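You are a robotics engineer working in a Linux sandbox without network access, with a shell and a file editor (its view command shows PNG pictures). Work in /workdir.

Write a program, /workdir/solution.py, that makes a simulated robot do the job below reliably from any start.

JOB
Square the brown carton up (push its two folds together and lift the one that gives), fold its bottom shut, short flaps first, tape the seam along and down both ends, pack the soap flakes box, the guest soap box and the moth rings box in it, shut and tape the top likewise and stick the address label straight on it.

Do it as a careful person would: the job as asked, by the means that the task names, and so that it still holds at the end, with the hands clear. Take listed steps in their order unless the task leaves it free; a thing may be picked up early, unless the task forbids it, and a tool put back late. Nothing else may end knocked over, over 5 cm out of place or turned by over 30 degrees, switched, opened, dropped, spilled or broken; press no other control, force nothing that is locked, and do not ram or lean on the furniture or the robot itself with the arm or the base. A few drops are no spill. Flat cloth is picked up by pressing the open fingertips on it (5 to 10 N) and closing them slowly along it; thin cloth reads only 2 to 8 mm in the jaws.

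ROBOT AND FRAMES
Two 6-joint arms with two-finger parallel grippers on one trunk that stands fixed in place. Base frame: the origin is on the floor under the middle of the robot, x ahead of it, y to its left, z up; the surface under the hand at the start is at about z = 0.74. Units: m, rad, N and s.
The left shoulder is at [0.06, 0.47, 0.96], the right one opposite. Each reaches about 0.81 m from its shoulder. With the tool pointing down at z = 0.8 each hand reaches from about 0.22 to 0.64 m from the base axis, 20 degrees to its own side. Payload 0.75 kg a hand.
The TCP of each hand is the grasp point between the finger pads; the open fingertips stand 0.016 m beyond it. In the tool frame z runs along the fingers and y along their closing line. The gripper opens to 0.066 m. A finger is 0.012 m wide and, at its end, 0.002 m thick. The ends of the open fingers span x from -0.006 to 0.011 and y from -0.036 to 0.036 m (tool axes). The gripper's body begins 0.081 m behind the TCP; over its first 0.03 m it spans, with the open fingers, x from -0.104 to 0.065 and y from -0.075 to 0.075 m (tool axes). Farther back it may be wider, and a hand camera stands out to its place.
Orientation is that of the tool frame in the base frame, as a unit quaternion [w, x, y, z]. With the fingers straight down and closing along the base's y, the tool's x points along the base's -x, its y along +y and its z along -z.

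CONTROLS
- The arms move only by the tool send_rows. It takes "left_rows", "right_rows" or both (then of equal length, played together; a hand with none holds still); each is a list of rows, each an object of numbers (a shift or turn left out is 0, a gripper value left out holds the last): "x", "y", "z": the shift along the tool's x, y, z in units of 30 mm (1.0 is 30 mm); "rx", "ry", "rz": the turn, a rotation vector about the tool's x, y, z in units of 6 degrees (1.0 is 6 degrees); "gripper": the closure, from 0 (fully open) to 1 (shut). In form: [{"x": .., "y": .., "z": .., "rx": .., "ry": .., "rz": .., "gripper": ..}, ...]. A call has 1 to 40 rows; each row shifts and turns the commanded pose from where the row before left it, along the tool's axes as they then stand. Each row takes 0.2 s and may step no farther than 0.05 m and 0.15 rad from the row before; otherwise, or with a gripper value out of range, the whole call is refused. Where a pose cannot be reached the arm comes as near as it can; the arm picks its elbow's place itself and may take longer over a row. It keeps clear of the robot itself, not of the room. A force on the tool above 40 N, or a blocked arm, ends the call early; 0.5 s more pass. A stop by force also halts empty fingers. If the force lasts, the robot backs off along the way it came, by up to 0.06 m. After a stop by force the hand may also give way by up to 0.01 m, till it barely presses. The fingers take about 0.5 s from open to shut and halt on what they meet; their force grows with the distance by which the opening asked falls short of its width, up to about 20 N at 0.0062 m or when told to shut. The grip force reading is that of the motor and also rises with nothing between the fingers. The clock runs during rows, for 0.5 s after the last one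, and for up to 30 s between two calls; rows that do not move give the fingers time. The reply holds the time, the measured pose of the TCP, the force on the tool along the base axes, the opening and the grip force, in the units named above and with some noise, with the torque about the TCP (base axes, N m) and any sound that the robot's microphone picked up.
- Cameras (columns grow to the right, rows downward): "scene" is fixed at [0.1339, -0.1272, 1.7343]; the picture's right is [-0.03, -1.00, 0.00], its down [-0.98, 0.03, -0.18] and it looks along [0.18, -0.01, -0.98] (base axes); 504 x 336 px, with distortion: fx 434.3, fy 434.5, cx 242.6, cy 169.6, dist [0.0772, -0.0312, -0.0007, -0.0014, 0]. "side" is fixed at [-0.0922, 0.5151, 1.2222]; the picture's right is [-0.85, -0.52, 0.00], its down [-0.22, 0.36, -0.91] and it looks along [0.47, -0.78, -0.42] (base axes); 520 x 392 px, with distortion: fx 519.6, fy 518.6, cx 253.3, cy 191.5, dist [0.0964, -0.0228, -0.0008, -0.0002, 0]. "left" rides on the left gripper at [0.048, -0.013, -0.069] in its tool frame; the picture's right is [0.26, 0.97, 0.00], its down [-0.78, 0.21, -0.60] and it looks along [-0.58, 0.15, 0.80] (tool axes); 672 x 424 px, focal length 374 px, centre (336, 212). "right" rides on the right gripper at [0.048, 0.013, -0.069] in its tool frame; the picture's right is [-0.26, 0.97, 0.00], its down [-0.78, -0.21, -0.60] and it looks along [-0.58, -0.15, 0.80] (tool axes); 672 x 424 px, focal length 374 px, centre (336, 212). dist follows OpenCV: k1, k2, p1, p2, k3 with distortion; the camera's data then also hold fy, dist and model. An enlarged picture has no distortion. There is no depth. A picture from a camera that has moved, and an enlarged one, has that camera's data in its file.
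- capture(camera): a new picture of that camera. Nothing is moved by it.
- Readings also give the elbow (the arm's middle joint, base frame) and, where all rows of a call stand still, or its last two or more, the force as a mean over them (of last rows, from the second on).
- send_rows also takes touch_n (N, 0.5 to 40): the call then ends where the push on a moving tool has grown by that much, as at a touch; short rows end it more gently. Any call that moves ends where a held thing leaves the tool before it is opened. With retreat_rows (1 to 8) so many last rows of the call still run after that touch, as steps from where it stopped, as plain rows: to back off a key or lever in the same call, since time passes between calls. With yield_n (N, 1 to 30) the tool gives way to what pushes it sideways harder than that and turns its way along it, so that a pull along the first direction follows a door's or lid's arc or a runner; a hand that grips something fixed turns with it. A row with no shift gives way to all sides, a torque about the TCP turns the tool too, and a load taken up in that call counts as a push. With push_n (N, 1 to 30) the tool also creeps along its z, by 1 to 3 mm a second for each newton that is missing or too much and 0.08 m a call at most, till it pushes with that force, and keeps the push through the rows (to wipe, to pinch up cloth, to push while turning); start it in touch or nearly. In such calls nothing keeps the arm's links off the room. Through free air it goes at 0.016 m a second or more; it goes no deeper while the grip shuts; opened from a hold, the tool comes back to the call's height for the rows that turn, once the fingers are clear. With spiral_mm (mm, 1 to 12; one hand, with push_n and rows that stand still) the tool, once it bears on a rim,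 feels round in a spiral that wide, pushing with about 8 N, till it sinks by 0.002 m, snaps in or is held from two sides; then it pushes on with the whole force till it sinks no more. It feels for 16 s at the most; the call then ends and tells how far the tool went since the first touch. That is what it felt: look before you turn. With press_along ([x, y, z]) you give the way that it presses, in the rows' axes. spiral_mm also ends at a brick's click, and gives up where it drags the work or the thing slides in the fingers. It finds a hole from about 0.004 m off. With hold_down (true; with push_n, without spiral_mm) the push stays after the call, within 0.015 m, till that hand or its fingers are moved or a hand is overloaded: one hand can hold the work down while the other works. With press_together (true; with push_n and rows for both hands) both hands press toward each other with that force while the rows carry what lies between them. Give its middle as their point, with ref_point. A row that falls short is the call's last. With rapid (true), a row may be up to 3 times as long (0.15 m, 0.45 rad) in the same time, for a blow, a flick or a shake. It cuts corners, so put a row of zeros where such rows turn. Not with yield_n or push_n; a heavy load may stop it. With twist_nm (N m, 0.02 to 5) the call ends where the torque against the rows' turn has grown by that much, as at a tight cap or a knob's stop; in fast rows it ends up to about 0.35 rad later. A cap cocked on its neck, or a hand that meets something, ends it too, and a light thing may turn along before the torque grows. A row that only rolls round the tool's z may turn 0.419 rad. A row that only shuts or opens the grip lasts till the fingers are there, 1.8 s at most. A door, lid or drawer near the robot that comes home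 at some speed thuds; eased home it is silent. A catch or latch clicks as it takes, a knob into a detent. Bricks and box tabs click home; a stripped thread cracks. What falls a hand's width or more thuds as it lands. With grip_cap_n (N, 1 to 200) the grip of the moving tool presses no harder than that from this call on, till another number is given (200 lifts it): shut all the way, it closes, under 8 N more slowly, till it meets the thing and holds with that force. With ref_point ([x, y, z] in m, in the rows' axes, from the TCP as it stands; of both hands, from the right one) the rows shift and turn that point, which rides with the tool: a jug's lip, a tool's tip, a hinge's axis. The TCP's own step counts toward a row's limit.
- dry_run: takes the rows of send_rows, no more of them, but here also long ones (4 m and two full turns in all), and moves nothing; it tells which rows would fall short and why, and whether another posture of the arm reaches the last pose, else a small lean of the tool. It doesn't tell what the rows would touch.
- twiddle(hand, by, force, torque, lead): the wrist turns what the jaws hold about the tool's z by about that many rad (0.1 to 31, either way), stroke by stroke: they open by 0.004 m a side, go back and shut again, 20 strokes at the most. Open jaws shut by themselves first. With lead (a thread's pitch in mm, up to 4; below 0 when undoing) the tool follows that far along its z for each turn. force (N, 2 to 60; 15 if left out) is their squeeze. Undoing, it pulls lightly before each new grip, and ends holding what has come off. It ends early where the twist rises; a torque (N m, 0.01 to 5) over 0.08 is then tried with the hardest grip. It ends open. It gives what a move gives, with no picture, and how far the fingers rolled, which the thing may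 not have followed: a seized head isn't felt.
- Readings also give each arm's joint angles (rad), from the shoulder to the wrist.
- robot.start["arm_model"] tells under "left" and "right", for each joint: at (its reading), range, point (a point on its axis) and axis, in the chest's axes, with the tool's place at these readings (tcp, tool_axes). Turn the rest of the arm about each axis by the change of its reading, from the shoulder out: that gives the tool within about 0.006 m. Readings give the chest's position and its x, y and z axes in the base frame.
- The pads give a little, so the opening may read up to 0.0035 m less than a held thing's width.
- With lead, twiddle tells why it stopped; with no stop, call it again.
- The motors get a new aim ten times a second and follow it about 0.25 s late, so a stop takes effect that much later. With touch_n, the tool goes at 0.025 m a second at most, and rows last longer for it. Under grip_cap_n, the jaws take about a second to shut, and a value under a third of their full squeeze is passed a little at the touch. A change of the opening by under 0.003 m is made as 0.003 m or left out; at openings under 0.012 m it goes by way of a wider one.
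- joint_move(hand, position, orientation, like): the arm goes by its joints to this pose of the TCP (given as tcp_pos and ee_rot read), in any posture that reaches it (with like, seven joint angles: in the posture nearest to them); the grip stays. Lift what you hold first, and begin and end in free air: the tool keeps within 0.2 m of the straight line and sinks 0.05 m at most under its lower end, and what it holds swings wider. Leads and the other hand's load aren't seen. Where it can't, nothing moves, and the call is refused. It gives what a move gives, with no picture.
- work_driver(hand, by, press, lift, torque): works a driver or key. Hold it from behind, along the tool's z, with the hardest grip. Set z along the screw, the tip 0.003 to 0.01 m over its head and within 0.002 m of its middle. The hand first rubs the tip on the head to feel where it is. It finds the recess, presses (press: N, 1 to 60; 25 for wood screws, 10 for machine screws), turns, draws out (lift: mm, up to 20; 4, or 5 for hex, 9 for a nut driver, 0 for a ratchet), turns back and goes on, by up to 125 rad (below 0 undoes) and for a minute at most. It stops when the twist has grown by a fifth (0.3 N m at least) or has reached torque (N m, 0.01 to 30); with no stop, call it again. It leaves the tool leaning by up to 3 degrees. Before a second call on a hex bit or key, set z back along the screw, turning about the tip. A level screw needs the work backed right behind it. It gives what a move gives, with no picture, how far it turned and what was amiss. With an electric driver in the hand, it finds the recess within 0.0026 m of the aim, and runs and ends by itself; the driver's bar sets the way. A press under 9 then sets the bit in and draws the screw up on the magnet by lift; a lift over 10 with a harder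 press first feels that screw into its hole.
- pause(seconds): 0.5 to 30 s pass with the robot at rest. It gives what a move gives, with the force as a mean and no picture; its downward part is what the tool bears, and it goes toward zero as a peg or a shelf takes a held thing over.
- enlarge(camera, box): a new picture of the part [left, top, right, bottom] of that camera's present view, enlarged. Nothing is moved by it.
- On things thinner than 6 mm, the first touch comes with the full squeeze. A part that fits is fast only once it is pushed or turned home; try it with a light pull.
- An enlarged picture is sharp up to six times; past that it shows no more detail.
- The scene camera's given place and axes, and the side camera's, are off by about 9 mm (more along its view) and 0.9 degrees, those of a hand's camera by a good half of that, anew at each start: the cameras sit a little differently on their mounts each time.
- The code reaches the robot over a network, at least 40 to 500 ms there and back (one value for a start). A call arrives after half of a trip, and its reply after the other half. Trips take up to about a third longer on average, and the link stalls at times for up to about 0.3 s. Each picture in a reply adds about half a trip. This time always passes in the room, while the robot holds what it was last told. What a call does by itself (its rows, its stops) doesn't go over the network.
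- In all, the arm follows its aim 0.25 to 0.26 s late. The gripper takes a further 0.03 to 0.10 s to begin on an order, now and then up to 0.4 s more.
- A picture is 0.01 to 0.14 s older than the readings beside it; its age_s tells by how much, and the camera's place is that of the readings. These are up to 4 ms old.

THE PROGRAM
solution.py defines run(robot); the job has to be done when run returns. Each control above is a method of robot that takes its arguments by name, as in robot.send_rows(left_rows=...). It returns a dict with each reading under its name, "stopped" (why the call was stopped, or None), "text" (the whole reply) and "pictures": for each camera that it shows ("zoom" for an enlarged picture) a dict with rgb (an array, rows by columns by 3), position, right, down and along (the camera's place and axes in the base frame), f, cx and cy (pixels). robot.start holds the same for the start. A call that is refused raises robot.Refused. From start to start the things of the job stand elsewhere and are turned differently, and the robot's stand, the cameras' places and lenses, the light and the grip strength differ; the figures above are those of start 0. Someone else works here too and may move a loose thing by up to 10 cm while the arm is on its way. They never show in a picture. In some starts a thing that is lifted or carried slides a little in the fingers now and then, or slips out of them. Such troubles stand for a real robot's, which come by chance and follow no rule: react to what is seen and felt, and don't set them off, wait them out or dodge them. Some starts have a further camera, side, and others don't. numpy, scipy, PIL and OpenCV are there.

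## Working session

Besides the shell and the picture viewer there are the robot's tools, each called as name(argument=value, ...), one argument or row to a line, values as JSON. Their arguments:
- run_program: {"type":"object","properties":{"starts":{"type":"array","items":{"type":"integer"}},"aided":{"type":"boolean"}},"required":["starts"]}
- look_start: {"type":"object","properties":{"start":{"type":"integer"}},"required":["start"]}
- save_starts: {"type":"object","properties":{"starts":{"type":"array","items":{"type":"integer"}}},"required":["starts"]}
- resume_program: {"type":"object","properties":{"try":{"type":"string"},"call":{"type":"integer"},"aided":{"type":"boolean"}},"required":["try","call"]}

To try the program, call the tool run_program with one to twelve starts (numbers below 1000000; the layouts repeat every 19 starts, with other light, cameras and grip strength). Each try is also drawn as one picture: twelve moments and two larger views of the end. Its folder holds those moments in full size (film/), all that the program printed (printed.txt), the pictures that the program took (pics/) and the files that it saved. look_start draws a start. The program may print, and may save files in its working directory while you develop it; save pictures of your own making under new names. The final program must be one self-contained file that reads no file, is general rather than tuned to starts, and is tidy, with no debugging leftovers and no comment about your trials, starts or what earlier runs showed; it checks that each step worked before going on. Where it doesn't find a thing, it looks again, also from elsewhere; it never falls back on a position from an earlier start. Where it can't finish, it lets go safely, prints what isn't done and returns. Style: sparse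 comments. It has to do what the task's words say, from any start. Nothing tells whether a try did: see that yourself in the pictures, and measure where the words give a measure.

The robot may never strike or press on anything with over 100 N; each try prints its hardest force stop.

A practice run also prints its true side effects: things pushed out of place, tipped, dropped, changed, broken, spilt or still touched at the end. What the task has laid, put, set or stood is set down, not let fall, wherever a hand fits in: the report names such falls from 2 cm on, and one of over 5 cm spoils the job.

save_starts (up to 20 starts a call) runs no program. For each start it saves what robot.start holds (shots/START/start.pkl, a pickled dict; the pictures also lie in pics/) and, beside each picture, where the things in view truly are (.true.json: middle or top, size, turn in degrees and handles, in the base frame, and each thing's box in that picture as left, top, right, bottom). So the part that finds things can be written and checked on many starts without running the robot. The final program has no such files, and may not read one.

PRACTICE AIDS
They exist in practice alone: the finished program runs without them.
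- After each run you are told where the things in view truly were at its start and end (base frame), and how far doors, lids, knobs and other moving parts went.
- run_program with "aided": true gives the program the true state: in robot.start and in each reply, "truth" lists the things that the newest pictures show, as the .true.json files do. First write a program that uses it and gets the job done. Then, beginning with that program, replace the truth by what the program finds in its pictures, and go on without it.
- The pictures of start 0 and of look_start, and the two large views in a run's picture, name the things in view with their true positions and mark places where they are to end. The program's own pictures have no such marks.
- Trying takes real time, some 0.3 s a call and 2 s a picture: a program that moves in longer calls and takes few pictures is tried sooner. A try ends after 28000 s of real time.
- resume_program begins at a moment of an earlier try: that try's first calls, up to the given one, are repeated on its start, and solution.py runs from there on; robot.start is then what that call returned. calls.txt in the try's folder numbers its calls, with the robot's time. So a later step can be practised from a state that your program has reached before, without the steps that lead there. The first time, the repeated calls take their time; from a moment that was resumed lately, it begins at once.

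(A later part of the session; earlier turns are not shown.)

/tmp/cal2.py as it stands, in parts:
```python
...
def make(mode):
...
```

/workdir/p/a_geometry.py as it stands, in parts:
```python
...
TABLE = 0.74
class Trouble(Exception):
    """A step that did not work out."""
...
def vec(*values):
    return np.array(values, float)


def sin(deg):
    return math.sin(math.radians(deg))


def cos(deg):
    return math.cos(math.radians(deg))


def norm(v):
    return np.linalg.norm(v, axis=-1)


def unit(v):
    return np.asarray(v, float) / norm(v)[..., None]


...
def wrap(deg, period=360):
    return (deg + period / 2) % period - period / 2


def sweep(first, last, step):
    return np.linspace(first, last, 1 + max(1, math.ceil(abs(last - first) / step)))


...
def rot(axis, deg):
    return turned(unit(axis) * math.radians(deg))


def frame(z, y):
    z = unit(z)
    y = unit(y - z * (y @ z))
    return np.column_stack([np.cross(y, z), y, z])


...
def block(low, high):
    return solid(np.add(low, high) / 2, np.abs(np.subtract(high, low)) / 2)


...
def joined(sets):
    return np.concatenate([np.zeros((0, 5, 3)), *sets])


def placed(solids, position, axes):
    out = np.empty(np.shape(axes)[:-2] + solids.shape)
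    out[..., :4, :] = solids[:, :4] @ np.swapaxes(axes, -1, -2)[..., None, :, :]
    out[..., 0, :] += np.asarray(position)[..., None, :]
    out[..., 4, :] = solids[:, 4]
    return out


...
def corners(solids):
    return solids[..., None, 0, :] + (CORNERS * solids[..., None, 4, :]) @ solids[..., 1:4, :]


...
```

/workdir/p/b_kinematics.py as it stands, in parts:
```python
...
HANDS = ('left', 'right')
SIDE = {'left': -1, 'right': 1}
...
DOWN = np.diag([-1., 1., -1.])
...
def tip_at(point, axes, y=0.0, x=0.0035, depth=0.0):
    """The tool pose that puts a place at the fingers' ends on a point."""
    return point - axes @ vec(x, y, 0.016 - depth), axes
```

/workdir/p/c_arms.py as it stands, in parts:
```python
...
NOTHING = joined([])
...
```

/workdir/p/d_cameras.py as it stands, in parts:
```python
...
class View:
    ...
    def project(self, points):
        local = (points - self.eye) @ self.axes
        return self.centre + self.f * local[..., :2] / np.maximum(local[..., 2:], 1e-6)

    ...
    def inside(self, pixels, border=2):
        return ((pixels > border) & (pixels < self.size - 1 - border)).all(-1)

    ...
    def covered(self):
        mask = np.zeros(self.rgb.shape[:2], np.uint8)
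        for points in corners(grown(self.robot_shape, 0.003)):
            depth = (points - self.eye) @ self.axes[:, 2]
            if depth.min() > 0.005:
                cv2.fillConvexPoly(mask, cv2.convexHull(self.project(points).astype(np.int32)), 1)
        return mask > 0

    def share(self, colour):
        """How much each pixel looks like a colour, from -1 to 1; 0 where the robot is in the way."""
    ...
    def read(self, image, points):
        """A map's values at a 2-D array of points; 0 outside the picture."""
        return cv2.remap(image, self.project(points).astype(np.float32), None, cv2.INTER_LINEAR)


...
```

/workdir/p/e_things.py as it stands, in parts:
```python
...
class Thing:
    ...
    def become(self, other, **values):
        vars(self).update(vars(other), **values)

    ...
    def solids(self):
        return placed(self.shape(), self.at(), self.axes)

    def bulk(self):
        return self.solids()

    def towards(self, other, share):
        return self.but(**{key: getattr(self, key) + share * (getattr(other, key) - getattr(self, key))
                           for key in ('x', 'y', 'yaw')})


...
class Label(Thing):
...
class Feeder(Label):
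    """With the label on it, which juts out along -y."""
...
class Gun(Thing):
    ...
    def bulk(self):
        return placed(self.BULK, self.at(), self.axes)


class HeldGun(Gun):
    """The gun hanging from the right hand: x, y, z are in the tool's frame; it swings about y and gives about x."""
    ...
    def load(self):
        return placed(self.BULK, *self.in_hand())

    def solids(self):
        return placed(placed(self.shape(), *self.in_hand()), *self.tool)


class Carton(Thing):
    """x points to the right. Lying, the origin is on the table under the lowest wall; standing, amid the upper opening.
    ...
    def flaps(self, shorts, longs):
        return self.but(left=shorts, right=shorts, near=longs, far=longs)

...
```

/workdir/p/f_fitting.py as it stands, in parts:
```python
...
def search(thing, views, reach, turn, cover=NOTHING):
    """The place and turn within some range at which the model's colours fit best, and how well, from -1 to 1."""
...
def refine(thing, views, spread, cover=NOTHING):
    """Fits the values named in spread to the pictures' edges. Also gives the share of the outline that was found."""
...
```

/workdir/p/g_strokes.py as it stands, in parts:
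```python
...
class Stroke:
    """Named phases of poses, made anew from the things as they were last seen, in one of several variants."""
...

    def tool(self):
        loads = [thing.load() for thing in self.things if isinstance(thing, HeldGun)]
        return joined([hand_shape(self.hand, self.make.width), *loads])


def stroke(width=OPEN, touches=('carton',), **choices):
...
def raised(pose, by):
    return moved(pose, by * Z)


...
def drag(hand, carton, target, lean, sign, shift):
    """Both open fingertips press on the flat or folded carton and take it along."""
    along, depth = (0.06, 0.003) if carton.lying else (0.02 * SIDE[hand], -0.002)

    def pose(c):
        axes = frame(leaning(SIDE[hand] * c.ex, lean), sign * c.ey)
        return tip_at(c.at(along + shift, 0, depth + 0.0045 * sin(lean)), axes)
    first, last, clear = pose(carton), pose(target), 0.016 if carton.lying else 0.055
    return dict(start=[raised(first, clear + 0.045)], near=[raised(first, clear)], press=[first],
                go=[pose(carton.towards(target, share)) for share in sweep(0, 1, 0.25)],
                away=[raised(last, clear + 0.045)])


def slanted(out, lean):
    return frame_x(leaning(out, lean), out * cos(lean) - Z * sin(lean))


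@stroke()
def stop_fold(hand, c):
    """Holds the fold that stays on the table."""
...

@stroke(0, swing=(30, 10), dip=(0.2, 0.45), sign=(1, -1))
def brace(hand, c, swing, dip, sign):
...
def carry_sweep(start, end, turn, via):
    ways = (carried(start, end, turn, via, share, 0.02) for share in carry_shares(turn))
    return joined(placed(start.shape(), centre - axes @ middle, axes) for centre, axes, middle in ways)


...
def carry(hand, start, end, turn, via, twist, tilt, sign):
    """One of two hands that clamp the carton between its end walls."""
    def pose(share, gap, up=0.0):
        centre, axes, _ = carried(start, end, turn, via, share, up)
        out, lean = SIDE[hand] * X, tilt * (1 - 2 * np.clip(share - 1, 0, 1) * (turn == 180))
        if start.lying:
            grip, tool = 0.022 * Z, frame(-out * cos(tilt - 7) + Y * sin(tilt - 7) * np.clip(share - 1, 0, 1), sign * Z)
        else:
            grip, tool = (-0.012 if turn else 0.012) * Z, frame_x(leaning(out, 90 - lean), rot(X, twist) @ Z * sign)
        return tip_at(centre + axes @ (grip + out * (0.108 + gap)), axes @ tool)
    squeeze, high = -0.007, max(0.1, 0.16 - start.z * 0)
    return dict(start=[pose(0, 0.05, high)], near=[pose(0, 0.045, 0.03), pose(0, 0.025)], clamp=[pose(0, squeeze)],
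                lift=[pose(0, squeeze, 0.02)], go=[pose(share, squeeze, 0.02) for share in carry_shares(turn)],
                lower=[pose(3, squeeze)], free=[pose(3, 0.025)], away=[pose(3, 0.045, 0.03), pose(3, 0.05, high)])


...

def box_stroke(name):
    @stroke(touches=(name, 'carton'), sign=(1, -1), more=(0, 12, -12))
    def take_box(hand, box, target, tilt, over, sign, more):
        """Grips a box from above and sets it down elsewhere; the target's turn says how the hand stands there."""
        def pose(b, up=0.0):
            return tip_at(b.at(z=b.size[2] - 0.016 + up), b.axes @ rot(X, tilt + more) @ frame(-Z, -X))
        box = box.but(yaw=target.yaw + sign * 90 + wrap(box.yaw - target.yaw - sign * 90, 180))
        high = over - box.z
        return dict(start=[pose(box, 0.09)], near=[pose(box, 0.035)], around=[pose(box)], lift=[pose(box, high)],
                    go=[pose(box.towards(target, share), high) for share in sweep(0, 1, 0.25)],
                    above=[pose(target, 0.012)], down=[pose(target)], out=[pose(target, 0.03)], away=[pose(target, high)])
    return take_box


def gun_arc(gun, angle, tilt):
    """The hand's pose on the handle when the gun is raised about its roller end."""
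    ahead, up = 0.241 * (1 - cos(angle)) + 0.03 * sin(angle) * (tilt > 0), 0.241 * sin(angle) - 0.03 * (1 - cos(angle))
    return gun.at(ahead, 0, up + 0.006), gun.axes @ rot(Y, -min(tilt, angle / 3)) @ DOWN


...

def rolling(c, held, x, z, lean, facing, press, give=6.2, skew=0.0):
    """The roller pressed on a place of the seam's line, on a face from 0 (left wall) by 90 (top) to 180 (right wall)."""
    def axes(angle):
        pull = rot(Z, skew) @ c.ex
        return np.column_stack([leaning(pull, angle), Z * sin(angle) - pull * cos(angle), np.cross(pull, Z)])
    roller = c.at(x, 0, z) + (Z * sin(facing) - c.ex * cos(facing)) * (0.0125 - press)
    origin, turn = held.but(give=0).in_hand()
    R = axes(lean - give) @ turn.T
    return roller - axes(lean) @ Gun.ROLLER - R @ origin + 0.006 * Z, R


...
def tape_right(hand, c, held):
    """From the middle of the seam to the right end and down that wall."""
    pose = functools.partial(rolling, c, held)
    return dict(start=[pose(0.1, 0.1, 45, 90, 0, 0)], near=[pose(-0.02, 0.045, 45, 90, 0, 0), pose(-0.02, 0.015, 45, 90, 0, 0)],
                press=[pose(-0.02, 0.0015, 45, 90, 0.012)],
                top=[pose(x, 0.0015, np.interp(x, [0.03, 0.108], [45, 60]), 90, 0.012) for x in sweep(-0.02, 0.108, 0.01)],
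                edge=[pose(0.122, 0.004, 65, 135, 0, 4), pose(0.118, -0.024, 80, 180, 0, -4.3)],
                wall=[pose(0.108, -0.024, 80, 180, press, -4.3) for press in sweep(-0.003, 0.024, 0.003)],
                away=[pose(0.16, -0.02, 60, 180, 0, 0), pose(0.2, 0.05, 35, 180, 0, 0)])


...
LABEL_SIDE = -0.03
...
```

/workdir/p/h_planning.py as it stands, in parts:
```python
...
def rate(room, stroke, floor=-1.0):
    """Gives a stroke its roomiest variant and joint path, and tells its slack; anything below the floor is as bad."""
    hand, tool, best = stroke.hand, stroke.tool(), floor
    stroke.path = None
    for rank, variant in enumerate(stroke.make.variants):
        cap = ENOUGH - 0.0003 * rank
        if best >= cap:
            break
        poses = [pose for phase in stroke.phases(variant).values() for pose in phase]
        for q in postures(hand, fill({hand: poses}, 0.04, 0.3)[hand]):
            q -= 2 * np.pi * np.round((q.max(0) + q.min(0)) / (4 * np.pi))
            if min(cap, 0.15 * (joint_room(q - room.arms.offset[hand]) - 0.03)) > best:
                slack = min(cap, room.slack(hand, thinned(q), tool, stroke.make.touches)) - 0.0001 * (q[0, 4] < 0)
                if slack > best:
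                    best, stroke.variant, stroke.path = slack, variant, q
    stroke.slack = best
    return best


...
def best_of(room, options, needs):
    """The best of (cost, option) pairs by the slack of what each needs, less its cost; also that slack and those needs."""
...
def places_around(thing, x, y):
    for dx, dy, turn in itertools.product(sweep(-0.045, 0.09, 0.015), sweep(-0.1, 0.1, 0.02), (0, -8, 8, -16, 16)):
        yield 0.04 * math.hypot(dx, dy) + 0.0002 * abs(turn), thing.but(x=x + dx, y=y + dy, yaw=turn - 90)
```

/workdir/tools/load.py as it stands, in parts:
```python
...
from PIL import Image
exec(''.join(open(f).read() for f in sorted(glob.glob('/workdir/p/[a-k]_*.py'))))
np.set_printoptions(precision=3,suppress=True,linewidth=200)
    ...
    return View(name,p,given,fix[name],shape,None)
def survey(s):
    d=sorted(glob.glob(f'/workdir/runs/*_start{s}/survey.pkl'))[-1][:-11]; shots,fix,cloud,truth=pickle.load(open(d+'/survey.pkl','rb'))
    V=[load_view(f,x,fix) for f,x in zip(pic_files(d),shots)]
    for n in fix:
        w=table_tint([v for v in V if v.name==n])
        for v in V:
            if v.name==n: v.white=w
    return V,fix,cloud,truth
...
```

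```bash
cd /workdir && python - <<'E'
s=open('p/g_strokes.py').read()
s=s.replace("np.cross(pull, Z)])","np.cross(Z, pull)])")
s=s.replace("(0.02 * SIDE[hand], -0.002)","(0.02 * SIDE[hand], -0.001)")
a=s.index("@stroke()\ndef stop_fold"); b=s.index("@stroke(0, swing=")
s=s[:a]+'''def wall_angles(c):
    """Where the walls stand now, and the angles at which to feel while they come apart."""
    first = c.wall if c.wall > 10 else 2
    return first, [angle for angle in (8, 20, 32) if angle > first], sweep(min(max(first, 32) + 4, 86), 90, 4.5)


@stroke()
def stop_fold(hand, c):
    """Holds the fold that stays on the table."""
    def pose(angle, gap=0.0):
        lean = np.interp(angle, [25, 85], [3, 52])
        return tip_at(c.at(-0.105 - gap, 0, 0.0005 + 0.009 * sin(lean)), slanted(-c.ex, lean), x=-0.001)
    first, opening, rest = wall_angles(c)
    return dict(start=[raised(pose(first, 0.012 + 0.03 * sin(first)), 0.06)], near=[raised(pose(first, 0.01), 0.012)],
                down=[pose(first, 0.008)], squeeze=[pose(first)], open=[*map(pose, opening)], upright=[*map(pose, rest)],
                away=[raised(pose(90, 0.03), 0.02), raised(pose(60, 0.08), 0.1)])


@stroke(lean=(30, 18))
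def lift_fold(hand, c, lean):
    """Pushes the other fold toward it and lifts it over."""
    def pose(angle, gap=0.0):
        fold = vec(0.213 + 0.147 * cos(angle), 0.004 + 0.147 * sin(angle))
        x, z = fold + gap * unit(fold)
        depth = np.interp(angle, [20, 70], [0.0025, 0.005])
        return tip_at(c.at(x - 0.105, 0, z - np.interp(angle, [50, 90], [0, 0.008])),
                      slanted(c.ex, np.interp(angle, [30, 90], [lean, -10])), x=-0.001 - 0.42 * depth, depth=depth)
    first, opening, rest = wall_angles(c)
    return dict(start=[raised(pose(first, 0.014), 0.055)], near=[raised(pose(first, 0.012), 0.012)],
                down=[pose(first, 0.012)], squeeze=[pose(first, -0.012 if opening else -0.004)],
                open=[pose(angle, -0.0133 + angle / 6000) for angle in opening],
                upright=[pose(angle, -0.005) for angle in rest],
                lift=[raised(pose(90, -0.005), 0.03)], away=[raised(pose(90, 0.02), 0.08)])


'''+s[b:]
s=s.replace("squeeze, high = -0.007, max(0.1, 0.16 - start.z * 0)","squeeze, high = -0.007, 0.12")
a=s.index("def box_stroke"); b=s.index("def rolling")
s=s[:a]+'''@stroke(touches=('carton', 'box'), sign=(1, -1), more=(0, 12, -12))
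def take_box(hand, box, target, tilt, over, sign, more):
    """Grips a box from above and sets it down elsewhere; the target's turn says how the hand stands there."""
    def pose(b, up=0.0):
        return tip_at(b.at(z=b.size[2] - 0.016 + up), b.axes @ rot(X, tilt + more) @ frame(-Z, -X))
    box = box.but(yaw=target.yaw + sign * 90 + wrap(box.yaw - target.yaw - sign * 90, 180))
    return dict(start=[pose(box, 0.09)], near=[pose(box, 0.04)], around=[pose(box)], lift=[pose(box, over)],
                go=[pose(box.towards(target, share), over) for share in sweep(0, 1, 0.25)],
                above=[pose(target, 0.012)], down=[pose(target)], out=[pose(target, 0.03)], away=[pose(target, over)])


def gun_arc(gun, angle, tilt):
    """The hand's pose on the handle when the gun is raised about its roller end."""
    ahead, up = 0.241 * (1 - cos(angle)) + 0.03 * sin(angle), 0.241 * sin(angle) - 0.03 * (1 - cos(angle))
    return gun.at(ahead, 0, up + 0.006), gun.axes @ rot(Y, -tilt) @ DOWN


def hanging(gun, tilt=0):
    return vec(0.35, gun.y, 1.09), rot(Y, -tilt) @ DOWN


@stroke(touches=('tape gun',))
def take_gun(hand, gun):
    """The gun swings down in the grip as it is raised; the hand tilts to meet it."""
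    grip = gun_arc(gun, 0, 0)
    return dict(start=[raised(grip, 0.13)], near=[raised(grip, 0.05)], around=[grip],
                lift=[gun_arc(gun, angle, min(0.6 * angle, SWING)) for angle in sweep(0, 66, 6)],
                hang=[raised(gun_arc(gun, 66, SWING), 0.06), hanging(gun)])


@stroke(touches=('tape gun',))
def lay_gun(hand, gun, swing):
    first = 72 - swing
    touch = gun_arc(gun, first, 18)
    return dict(start=[hanging(gun)], near=[raised(touch, 0.06), raised(touch, 0.012)], touch=[touch],
                lay=[raised(gun_arc(gun, angle, min(18, angle / 3)), -0.002) for angle in sweep(first, 0, 5)],
                away=[raised(gun_arc(gun, 0, 0), 0.12)])


'''+s[b:]
s=s.replace("def gun_arc(gun","SWING = 38\n\n\ndef gun_arc(gun")
s=s.replace('''edge=[pose(0.122, 0.004, 65, 135, 0, 4), pose(0.118, -0.024, 80, 180, 0, -4.3)],
                wall=[pose(0.108, -0.024, 80, 180, press, -4.3) for press in sweep(-0.003, 0.024, 0.003)],
                away=[pose(0.16, -0.02, 60, 180, 0, 0), pose(0.2, 0.05, 35, 180, 0, 0)])''','''edge=[pose(0.122, 0.004, 65, 135, 0, 4), pose(0.118, -0.02, 80, 180, 0, -4.3)],
                land=[pose(0.108, -0.02, 80, 180, press, -4.3) for press in WALL_PRESSES],
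                wall=[pose(0.108, -0.052, 80, 180, press, -4.3) for press in WALL_PRESSES[::-1]],
                away=[pose(0.16, -0.02, 60, 180, 0, 0), pose(0.2, 0.05, 35, 180, 0, 0)])''')
s=s.replace("def rolling(c, held","WALL_PRESSES = sweep(-0.003, 0.024, 0.003)\n\n\ndef rolling(c, held")
s=s.replace('''    def tool(self):''','''    def touches(self):
        return [self.things[0].name if name == 'box' else name for name in self.make.touches]

    def tool(self):''')
open('p/g_strokes.py','w').write(s)
s=open('p/h_planning.py').read()
s=s.replace("stroke.make.touches","stroke.touches()")
s+='''def on_table(room, carton):
    return corners(carton.solids()[::3])[..., 0].min() - room.near_edge - 0.008


def needs_to_square(room, c):
    square = c.but(wall=90)
    return [on_table(room, c), joined([c.solids(), square.solids(), c.but(wall=45).solids()]),
            Stroke(brace, 'left', square), Stroke(lift_fold, 'right', c), Stroke(stop_fold, 'left', c)]


def needs_to_shut(room, c):
    return [on_table(room, c), c.solids(), *(Stroke(make, 'left', c) for make in (pinch_long, hold_short, hold_long)),
            *(Stroke(make, 'right', c) for make in (span_shorts, push_long))]


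def needs_to_pack(room, c):
    return [c.flaps(-58, -58).solids(), *needs_to_shut(room, c.flaps(-26, -23)),
            *(Stroke(make, hand, c) for make in (spread_long, spread_short) for hand in HANDS)]


def needs_to_tape(room, c):
    held = HeldGun(z=0.006)
    return [on_table(room, c), c.solids(), Stroke(tape_right, 'right', c, held), Stroke(tape_left, 'right', c, held),
            Stroke(hold_edge, 'left', c), Stroke(hold_end, 'left', c)]


def needs_to_carry(room, start, end, turn, via):
    return [on_table(room, start), carry_sweep(start, end, turn, via),
            *(Stroke(carry, hand, start, end, turn, via) for hand in HANDS)]


def needs_to_drag(hand, start, end):
    return [joined(start.towards(end, share).solids() for share in (0.25, 0.5, 0.75)), Stroke(drag, hand, start, end)]


def label_spot(c):
    return Label(x=c.at(0, LABEL_SIDE)[0], y=c.at(0, LABEL_SIDE)[1], z=c.z, height=c.height + 0.0035, yaw=c.yaw - 90)


def needs_to_label(room, c, label):
    return [on_table(room, c), c.solids(), Stroke(take_label, 'left', label, c), Stroke(press_label, 'right', c, label_spot(c))]


def plan_places(room, flat, label):
    """Where the carton is to stand for each step: (carton, slack, needs) by name."""
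    plan = {}
    inverted = flat.but(lying=False, wall=90, legs=0).flaps(0, 0)
    upright = inverted.but(legs=90)

    def choose(name, carton, x, y, needs):
        plan[name] = best_of(room, places_around(carton, x, y), needs)
        return plan[name][0]
    shut = choose('bottom', inverted, 0.335, 0, lambda c: needs_to_shut(room, c))
    choose('square', flat.but(lying=True, wall=2, legs=0).flaps(0, 0), 0.35, 0,
           lambda c: needs_to_square(room, c) + needs_to_carry(room, c.but(wall=85, left=45), shut, 90, 0.5))
    choose('bottom tape', inverted.flaps(90, 90), 0.32, -0.11, lambda c: needs_to_tape(room, c))
    pack = choose('top', upright, 0.335, 0, lambda c: needs_to_pack(room, c))
    choose('turn over', inverted.flaps(90, 90), 0.33, -0.1, lambda c: needs_to_carry(room, c, pack, 180, 0))
    choose('top tape', upright.flaps(90, 90), 0.32, -0.11, lambda c: needs_to_tape(room, c))
    choose('label', upright.flaps(90, 90), 0.32, -0.11, lambda c: needs_to_label(room, c, label))
    return plan


'''
open('p/h_planning.py','w').write(s)
E
cat > p/i_survey.py <<'E'
# ---------------------------------------------------------------- finding things

PLACE = dict(x=0.008, y=0.008, yaw=4)
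TABLE_TOP = (0.001, 0.001, (0, 1), (-0.6, 0.3))
CELL = 0.005


def table_grid(z):
    return np.stack(np.meshgrid(np.arange(0.1, 0.8, CELL), np.arange(-0.9, 0.9, CELL), [z], indexing='ij'), -1)[:, :, 0]


def nearest_views(thing, views, count):
    """The views that show most of a thing, the steep and close ones first."""
    points = corners(thing.solids()).reshape(-1, 3)

    def worth(view):
        pixels, line = view.project(points), view.eye - points.mean(0)
        seen = (~view.covered[tuple(pixels[view.inside(pixels)].astype(int).T[::-1])]).sum() / len(points)
        return seen ** 2 * unit(line)[2] ** 2 * min(view.f / norm(line), 900)
    return sorted(views, key=worth)[-count:]


def find(thing, views, turn, near_edge=0.17, cover=NOTHING):
    """Looks for a thing anywhere on the table. Gives it and the share of its outline that was found."""
    points = corners(thing.solids()).reshape(-1, 3)
    grid, window = table_grid(points[:, 2].max() - 0.005), int(np.ptp(points[:, :2], axis=0).min() / CELL)
    likely = grid[..., 0] > near_edge + 0.01
    for colour in set(thing.colours):
        shares = np.array([view.read(view.share(colour), grid) for view in views])
        likely = likely * cv2.blur(np.maximum(shares, 0).sum(0) / (np.abs(shares).sum(0) + 0.5), (window, window))
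    best = thing, 0.0
    for _ in range(4):
        spot = grid[np.unravel_index(likely.argmax(), likely.shape)]
        likely[norm(grid - spot) < 0.08] = 0
        x, y, _ = spot + thing.at() - (points.min(0) + points.max(0)) / 2
        guess = thing.but(x=x, y=y)
        chosen = nearest_views(guess, views, 5)
        guess = search(guess, chosen[-3:], 0.06, turn, cover)[0]
        best = max(best, refine(guess, chosen, PLACE, cover), key=lambda pair: pair[1])
        if best[1] > 0.55:
            break
    return best


def table_edges(views, solids):
    """How near to the robot and how far to its left the table is seen to reach."""
    grid = table_grid(TABLE)
    shares = np.array([view.read(cv2.blur(view.share(TABLE_TOP), (7, 7)), grid) for view in views])
    local = np.einsum('xyki,kji->xykj', grid[:, :, None] - solids[:, 0], solids[:, 1:4])
    free = (np.abs(local) > solids[:, 4] + 0.03).any(3).all(2)
    on, seen = (shares.max(0) > 0.5) & free, (np.abs(shares).max(0) > 0.5) & free
    x, y = grid[:, 0, 0], grid[0, :, 1]
    across, ahead = (y > -0.45) & (y < 0.35), (x > 0.27) & (x < 0.6)
    off_rows = on[:, across].sum(1) < 0.45 * seen[:, across].sum(1)
    off_columns = on[ahead].sum(0) <= 0.45 * seen[ahead].sum(0)
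    return x[off_rows & (x < 0.33)].max(initial=0.17) + CELL, y[off_columns & (y > 0.3)].min(initial=0.7)


def leaflet_solids(points):
    """The leaning leaflet from the points that lie on one slope, as wide as they allow; None if there are too few."""
    points, lean, best = points[(points[:, 0] > 0.42) & (points[:, 2] > TABLE + 0.02)], 30, (25, None, None)
    for yaw in sweep(-35, 35, 0.5):
        axes = rot(Z, yaw) @ rot(Y, lean)
        depth = (points - TABLE * Z) @ axes[:, 0]
        close = np.abs(depth[:, None] - depth) < 0.004
        if close.sum(1).max(initial=0) > best[0]:
            best = close.sum(1).max(), axes, points[close[close.sum(1).argmax()]]
    if best[1] is None:
        return None
    local = (best[2] - TABLE * Z) @ best[1]
    depth, (low, high) = np.median(local[:, 0]), np.percentile(local[:, 1], [1, 99])
    foot = depth * sin(lean) / cos(lean)
    return placed(block((depth, min(high - 0.42, low), foot), (depth + 0.12, max(low + 0.42, high), foot + 0.31)), TABLE * Z, best[1])


def survey(views, points):
    """All the things of the job by name, the leaflet's solids and the table's edges."""
    wanted = [(Carton(yaw=-90), 45), (Feeder(yaw=-90), 45), (Gun(), 45)]
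    wanted += [(Box(name=name, size=size, colours=[colour]), 90) for name, (size, colour) in BOXES.items()]
    things = {}
    for thing, turn in wanted:
        things[thing.name], share = find(thing, views, turn)
        if share < 0.4:
            raise Trouble(f'the {thing.name} was not found')
    close = [view for view in views if view.name in HANDS]
    level = np.median([refine(thing, nearest_views(thing, close, 10), dict(PLACE, z=0.006))[0].z
                       for thing in things.values() if not isinstance(thing, (Carton, Gun))])
    for thing in things.values():
        thing.become(refine(thing.but(z=level), nearest_views(thing, views, 8), PLACE)[0])
    leaflet = leaflet_solids(points)
    if leaflet is None:
        raise Trouble('the leaflet was not found')
    return things, leaflet, table_edges(views, joined(thing.bulk() for thing in things.values()))


E
cat > /tmp/sv.py <<'E'
exec(open('/workdir/tools/load.py').read())
for s in map(int,sys.argv[1:]):
    V,fix,cloud,T=load_survey(s); V=[v for v in V if v.name!='side']; t=time.time()
    try: th,lf,ed=survey(V[4:],cloud)
    except Trouble as e: print(s,e); continue
    out=[]
    for n,k in(('carton','brown carton'),('label feeder','address label'),('tape gun','red tape gun'),*zip(BOXES,BOXES)):
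        if k in T:
            g=th[n]; p=g.at(0.088,0.0175) if 'gun' in n else g.at(); out.append('%s %.0f %.0f %.1f'%(n[:2],*(1000*(p[:2]-T[k]['centre'][:2])),wrap(g.yaw-T[k]['yaw'],90 if 'moth' in n else 180)))
    print(s,*out,'z %.1f'%(1000*(g.z-.74)),np.round(ed,3),'%.1fs'%(time.time()-t),corners(lf)[0][[0,2],:2].round(2).ravel(),sep=' | ')
    pickle.dump(({n:(type(x).__name__,vars(x)) for n,x in th.items()},lf,ed,fix),open(f'/workdir/shots/{s}/things.pkl','wb'))
E
sed -i 's/^def survey(s)/def load_survey(s)/' tools/load.py; sed -i 's/p\/\[a-k\]_/p\/[a-j]_/' tools/load.py; export OMP_NUM_THREADS=1; (python /tmp/sv.py 0 1 2 3 4 5 > /tmp/o1 2>&1 & python /tmp/sv.py 6 7 8 9 10 11 > /tmp/o2 2>&1; wait); cat /tmp/o1 /tmp/o2 | tail -20
```

```text
0 | ca 12 -1 0.1 | la 10 0 0.3 | ta 12 -4 -0.5 | so 10 0 -0.2 | gu 10 0 0.5 | mo 10 -0 0.4 | z 1.2 | [0.19  0.455] | 4.3s | [ 0.5  -0.47  0.56  0.03]
1 | ca -5 0 0.7 | la -6 2 -0.1 | so -6 2 0.1 | gu -6 2 0.4 | mo -6 1 0.3 | z -0.9 | [0.24 0.51] | 4.1s | [ 0.6  -0.33  0.58  0.1 ]
2 | ca -3 1 -0.1 | la -5 1 0.5 | ta -0 2 0.5 | so -5 1 0.2 | gu -6 0 -0.0 | mo -6 -0 -0.3 | z 0.6 | [0.195 0.56 ] | 4.0s | [ 0.58 -0.29  0.53  0.17]
3 | ca 1 1 0.1 | la -1 2 0.5 | ta 5 0 -0.5 | so -0 1 1.0 | gu -1 1 0.5 | mo -0 1 -0.4 | z -1.7 | [0.185 0.605] | 3.9s | [ 0.52 -0.31  0.52  0.18]
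4 | ca 1 1 0.7 | la -1 3 0.3 | ta 5 1 0.2 | so -1 1 0.8 | gu -1 2 0.5 | mo -1 1 0.7 | z 0.4 | [0.2  0.51] | 4.0s | [ 0.58 -0.42  0.56  0.07]
5 | ca -7 0 -0.8 | la -3 -3 -0.4 | ta -13 -3 -1.3 | so -4 -2 -0.8 | gu -3 -2 -0.7 | mo -3 -0 -0.4 | z 2.4 | [0.18  0.565] | 3.9s | [ 0.48 -0.3   0.47  0.18]
6 | ca -1 1 0.0 | la -0 -1 -0.1 | ta -2 -1 -0.7 | so -1 -2 -0.0 | gu 0 -2 -0.3 | mo -0 0 0.2 | z -1.1 | [0.195 0.555] | 4.3s | [ 0.59 -0.37  0.57  0.13]
7 | ca 3 -2 -0.1 | la 5 -2 0.4 | ta 3 1 -0.3 | so 5 -1 -0.5 | gu 5 -1 0.4 | mo 5 -1 -0.2 | z 1.6 | [0.2  0.41] | 4.0s | [ 0.53 -0.51  0.6  -0.03]
8 | ca 10 5 0.6 | la 7 7 0.4 | ta 13 5 -0.4 | so 7 6 0.5 | gu 6 6 0.4 | mo 6 5 0.3 | z 3.5 | [0.205 0.465] | 4.0s | [ 0.56 -0.46  0.56  0.02]
9 | ca 1 -4 -1.1 | la 4 -4 -0.9 | ta -3 -5 -1.0 | so 3 -2 -1.2 | gu 4 -3 -1.1 | mo 3 -1 -1.0 | z 3.1 | [0.175 0.515] | 4.0s | [ 0.5  -0.37  0.46  0.12]
10 | ca -3 -6 -0.3 | la 3 -7 -0.8 | ta -7 -6 -1.3 | so 0 -5 -0.8 | gu 2 -5 -0.3 | mo 2 -3 -1.4 | z 1.6 | [0.195 0.565] | 4.1s | [ 0.57 -0.41  0.6   0.07]
11 | ca 4 3 -0.3 | la 2 2 0.6 | ta 4 3 -0.0 | so 3 2 0.2 | gu 3 1 0.3 | mo 3 2 0.7 | z -1.6 | [0.25 0.61] | 4.0s | [ 0.61 -0.31  0.71  0.19]
```

```bash
cd /workdir; wc -l p/*.py; cat p/a_geometry.py p/b_kinematics.py
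```

```text
  177 p/a_geometry.py
  101 p/b_kinematics.py
  258 p/c_arms.py
  232 p/d_cameras.py
  157 p/e_things.py
  122 p/f_fitting.py
  357 p/g_strokes.py
  126 p/h_planning.py
   95 p/i_survey.py
   53 p/k_job.py
   20 p/x_survey.py
 1698 total
"""Squares up a flat carton, tapes its bottom, packs three boxes, tapes its top and labels it."""
import copy
import functools
import itertools
import math

import cv2
import numpy as np
from scipy.spatial.transform import Rotation

X, Y, Z = np.eye(3)
TABLE = 0.74


class Trouble(Exception):
    """A step that did not work out."""


# ---------------------------------------------------------------- geometry
# Angles are in degrees, except for joints and rotation vectors. A pose is (position, axes).

def vec(*values):
    return np.array(values, float)


def sin(deg):
    return math.sin(math.radians(deg))


def cos(deg):
    return math.cos(math.radians(deg))


def norm(v):
    return np.linalg.norm(v, axis=-1)


def unit(v):
    return np.asarray(v, float) / norm(v)[..., None]


def heading(v):
    return math.degrees(math.atan2(v[1], v[0]))


def wrap(deg, period=360):
    return (deg + period / 2) % period - period / 2


def sweep(first, last, step):
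    return np.linspace(first, last, 1 + max(1, math.ceil(abs(last - first) / step)))


def turned(vector):
    return cv2.Rodrigues(np.asarray(vector, float))[0]


def turn_of(R):
    return cv2.Rodrigues(R)[0][:, 0]


def rot(axis, deg):
    return turned(unit(axis) * math.radians(deg))


def frame(z, y):
    z = unit(z)
    y = unit(y - z * (y @ z))
    return np.column_stack([np.cross(y, z), y, z])


def frame_x(z, x):
    return frame(z, np.cross(z, x))


def moved(pose, shift):
    return pose[0] + shift, pose[1]


def blend(a, b, shares):
    turn = turn_of(a[1].T @ b[1])
    return [(a[0] + (b[0] - a[0]) * s, a[1] @ turned(turn * s)) for s in shares]


def steps_between(a, b, step, turn=0.12):
    return max(1, math.ceil(max(norm(a[0] - b[0]) / step, norm(turn_of(a[1].T @ b[1])) / turn) - 1e-6))


def fill(paths, step, turn=0.12):
    """Subdivides equally long pose lists together."""
    out = {key: [path[0]] for key, path in paths.items()}
    for i in range(1, max(map(len, paths.values()))):
        n = max(steps_between(path[i - 1], path[i], step, turn) for path in paths.values())
        for key, path in paths.items():
            out[key] += blend(path[i - 1], path[i], np.arange(1, n + 1) / n)
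    return out


# A solid is a 5 x 3 array: centre, three axes, half sizes. Sets of them are stacked.

def solid(centre, half, axes=np.eye(3)):
    return np.vstack([centre, axes.T, half])[None].astype(float)


def block(low, high):
    return solid(np.add(low, high) / 2, np.abs(np.subtract(high, low)) / 2)


def grown(solids, by):
    return solids + np.outer([0, 0, 0, 0, by], [1, 1, 1])


def joined(sets):
    return np.concatenate([np.zeros((0, 5, 3)), *sets])


def placed(solids, position, axes):
    out = np.empty(np.shape(axes)[:-2] + solids.shape)
    out[..., :4, :] = solids[:, :4] @ np.swapaxes(axes, -1, -2)[..., None, :, :]
    out[..., 0, :] += np.asarray(position)[..., None, :]
    out[..., 4, :] = solids[:, 4]
    return out


def seen_from(solids, position, axes):
    return placed(solids, -position @ axes, axes.T)


CORNERS = np.array(list(itertools.product((-1., 1.), repeat=3)))


def corners(solids):
    return solids[..., None, 0, :] + (CORNERS * solids[..., None, 4, :]) @ solids[..., 1:4, :]


def separation(a, b):
    """Gap between paired solids along their best separating axis."""
    R = a[:, 1:4] @ b[:, 1:4].transpose(0, 2, 1)
    t = np.einsum('nij,nj->ni', a[:, 1:4], b[:, 0] - a[:, 0])
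    A, ha, hb = np.abs(R), a[:, 4], b[:, 4]
    faces_a = np.abs(t) - ha - np.einsum('nij,nj->ni', A, hb)
    faces_b = np.abs(np.einsum('ni,nij->nj', t, R)) - hb - np.einsum('ni,nij->nj', ha, A)
    u, v = [1, 2, 0], [2, 0, 1]
    edges = (np.abs(t[:, v, None] * R[:, u] - t[:, u, None] * R[:, v])
             - ha[:, u, None] * A[:, v] - ha[:, v, None] * A[:, u]
             - hb[:, None, u] * A[:, :, v] - hb[:, None, v] * A[:, :, u])
    length = np.sqrt(np.maximum(1 - R * R, 1e-9))
    edges = np.where(length > 0.02, edges / length, -1)
    return np.maximum(np.maximum(faces_a, faces_b).max(1), edges.max((1, 2)))


def gaps(moving, others, horizon=0.06):
    """Gaps (moments x moving x others), exact up to the horizon."""
    others = np.broadcast_to(others, moving.shape[:1] + others.shape[-3:])
    n, k = others.shape[:2]
    local = moving[:, :, 0] @ others[:, :, 1:4].reshape(n, 3 * k, 3).transpose(0, 2, 1)
    origin = np.einsum('nkij,nkj->nki', others[:, :, 1:4], others[:, :, 0])
    beyond = np.abs(local.reshape(n, moving.shape[1], k, 3) - origin[:, None]) - others[:, None, :, 4]
    out = norm(np.maximum(beyond, 0)) - norm(moving[:, :, 4])[..., None]
    n, m, k = np.nonzero(out < horizon)
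    out[n, m, k] = np.maximum(out[n, m, k], separation(moving[n, m], others[n, k]))
    return np.minimum(out, horizon)


def cast(eye, points, solids):
    """Rays from an eye through points: the first solid hit (-1: none), its face's normal, and how far past the point."""
    start = np.einsum('kij,kj->ki', solids[:, 1:4], eye - solids[:, 0])
    ray = (unit(points - eye) @ solids[:, 1:4].reshape(-1, 3).T).reshape(len(points), len(solids), 3) + 1e-12
    middle, half = -start / ray, solids[:, 4] / np.abs(ray)
    near = middle - half
    enter = near.max(2)
    enter[(enter > (middle + half).min(2)) | (enter < 0)] = 9
    n, first = np.arange(len(points)), enter.argmin(1)
    normal = solids[first, 1 + near[n, first].argmax(1)]
    return np.where(enter[n, first] < 9, first, -1), normal, enter[n, first] - norm(points - eye)


# ---------------------------------------------------------------- the robot's shape and kinematics

HANDS = ('left', 'right')
SIDE = {'left': -1, 'right': 1}
OTHER = {'left': 'right', 'right': 'left'}
SHOULDER = {'left': vec(0.06, 0.47, 0.96), 'right': vec(0.06, -0.47, 0.96)}
LOW = vec(-3.054, -1.815, 0.24, -3.054, -1.8326, -3.054)
HIGH = vec(3.054, 1.2217, 3.1067, 3.054, 2.199, 3.054)
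LEVER = vec(0.6, 0.6, 0.45, 0.2, 0.22, 0.11)
OPEN = 0.066
DOWN = np.diag([-1., 1., -1.])
PLATFORM = block((-0.4, -0.7, 0.6), (0.175, 0.7, 0.832))
UPPER_ARM = joined([block((-0.025, -0.05, 0.06), (0.025, 0.05, 0.31)), block((0, -0.055, 0.27), (0.09, 0.055, 0.33))])
FOREARM = joined([block((-0.028, -0.05, -0.02), (0.028, 0.05, 0.2)), block((-0.03, -0.04, 0.2), (0.03, 0.04, 0.32))])
FINGER_CUTS = (0, 0.007, 0.016, 0.028, 0.043, 0.06, 0.091)
ARM_PARTS, BODY_PARTS, FINGER_PARTS = 4, 5, 2 * (len(FINGER_CUTS) - 1)


def spin(axis, angle):
    R = np.zeros(np.shape(angle) + (3, 3))
    i, j = (axis + 1) % 3, (axis + 2) % 3
    R[..., axis, axis] = 1
    R[..., i, i] = R[..., j, j] = np.cos(angle)
    R[..., j, i] = np.sin(angle)
    R[..., i, j] = -R[..., j, i]
    return R


def links(hand, q):
    upper = spin(2, SIDE[hand] * q[..., 0]) @ spin(1, q[..., 1])
    elbow = SHOULDER[hand] + upper @ vec(0.06, 0, 0.3)
    fore = upper @ spin(1, q[..., 2])
    tool = fore @ spin(2, SIDE[hand] * q[..., 3]) @ spin(1, q[..., 4]) @ spin(2, SIDE[hand] * q[..., 5])
    return (SHOULDER[hand], upper), (elbow, fore), (elbow + 0.3 * fore[..., 2] + 0.2 * tool[..., 2], tool)


def forward(hand, q):
    return links(hand, q)[2]


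def jacobian(hand, q):
    p, R = forward(hand, q + 1e-4 * np.eye(7, 6, -1))
    dR = R[1:] @ R[0].T
    return np.vstack([(p[1:] - p[0]).T, dR[:, 2, 1], dR[:, 0, 2], dR[:, 1, 0]]) / 1e-4


def postures(hand, poses):
    """The continuous joint paths through a dense list of poses; none if one is out of reach."""
    p, R = (np.array(part) for part in zip(*poses))
    wrist = p - 0.2 * R[:, :, 2] - SHOULDER[hand]
    far, upper, kink = norm(wrist), math.hypot(0.06, 0.3), math.atan2(0.06, 0.3)
    if far.max() > upper + 0.3 - 1e-4 or far.min() < 0.05:
        return []
    waist = np.arctan2(wrist[:, 1], wrist[:, 0])
    lift = (np.arctan2(norm(wrist[:, :2]), wrist[:, 2]) - kink
            - np.arccos((upper ** 2 + far ** 2 - 0.09) / (2 * upper * far)))
    bend = np.pi + kink - np.arccos((upper ** 2 + 0.09 - far ** 2) / (0.6 * upper))
    M = np.swapaxes(spin(2, waist) @ spin(1, lift + bend), 1, 2) @ R
    g, out = SIDE[hand], []
    for flip in (1, -1):
        q = np.column_stack([g * waist, lift, bend, g * np.arctan2(flip * M[:, 1, 2], flip * M[:, 0, 2]),
                             flip * np.arccos(np.clip(M[:, 2, 2], -1, 1)),
                             g * np.arctan2(flip * M[:, 2, 1], -flip * M[:, 2, 0])])
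        out.append(np.unwrap(q, axis=0))
    return out


def nearest_posture(hand, poses, like):
    paths = [q + 2 * np.pi * np.round((like - q[0]) / (2 * np.pi)) for q in postures(hand, poses)]
    return min(paths, key=lambda q: np.abs(q[0] - like).sum(), default=None)


def joint_room(q):
    """Least distance of read joint angles from their limits and from the wrist's singularity."""
    return min((q - LOW).min(), (HIGH - q).min(), np.abs(q[..., 4]).min() - 0.1)


def hand_shape(hand, width):
    y = SIDE[hand] * 0.013
    parts = [block((-0.033, -0.035, -0.225), (0.03, 0.035, -0.1)),
             block((-0.033, -0.075, -0.1), (0.027, 0.075, -0.075)),
             block((0.035, y - 0.011, -0.088), (0.057, y + 0.011, -0.068)),
             block((-0.104, -0.022, -0.125), (-0.055, 0.022, -0.085)),
             block((-0.055, -0.02, -0.125), (-0.03, 0.02, -0.1))]
    for near, far in zip(FINGER_CUTS, FINGER_CUTS[1:]):
        d = min(0.064, 0.3 * near + 0.7 * far)
        parts += [block((-0.001 - 0.42 * d, s * (width / 2 + 0.087 * near), 0.016 - far),
                        (0.008 + 0.31 * d, s * (width / 2 + 0.002 + 0.42 * d), 0.016 - near)) for s in (-1, 1)]
    return joined(parts)


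def arm_shape(hand, q, tool_shape):
    upper, fore, tool = links(hand, q)
    return np.concatenate([placed(UPPER_ARM, *upper), placed(FOREARM, *fore), placed(tool_shape, *tool)], axis=-3)


def tip_at(point, axes, y=0.0, x=0.0035, depth=0.0):
    """The tool pose that puts a place at the fingers' ends on a point."""
    return point - axes @ vec(x, y, 0.016 - depth), axes
```

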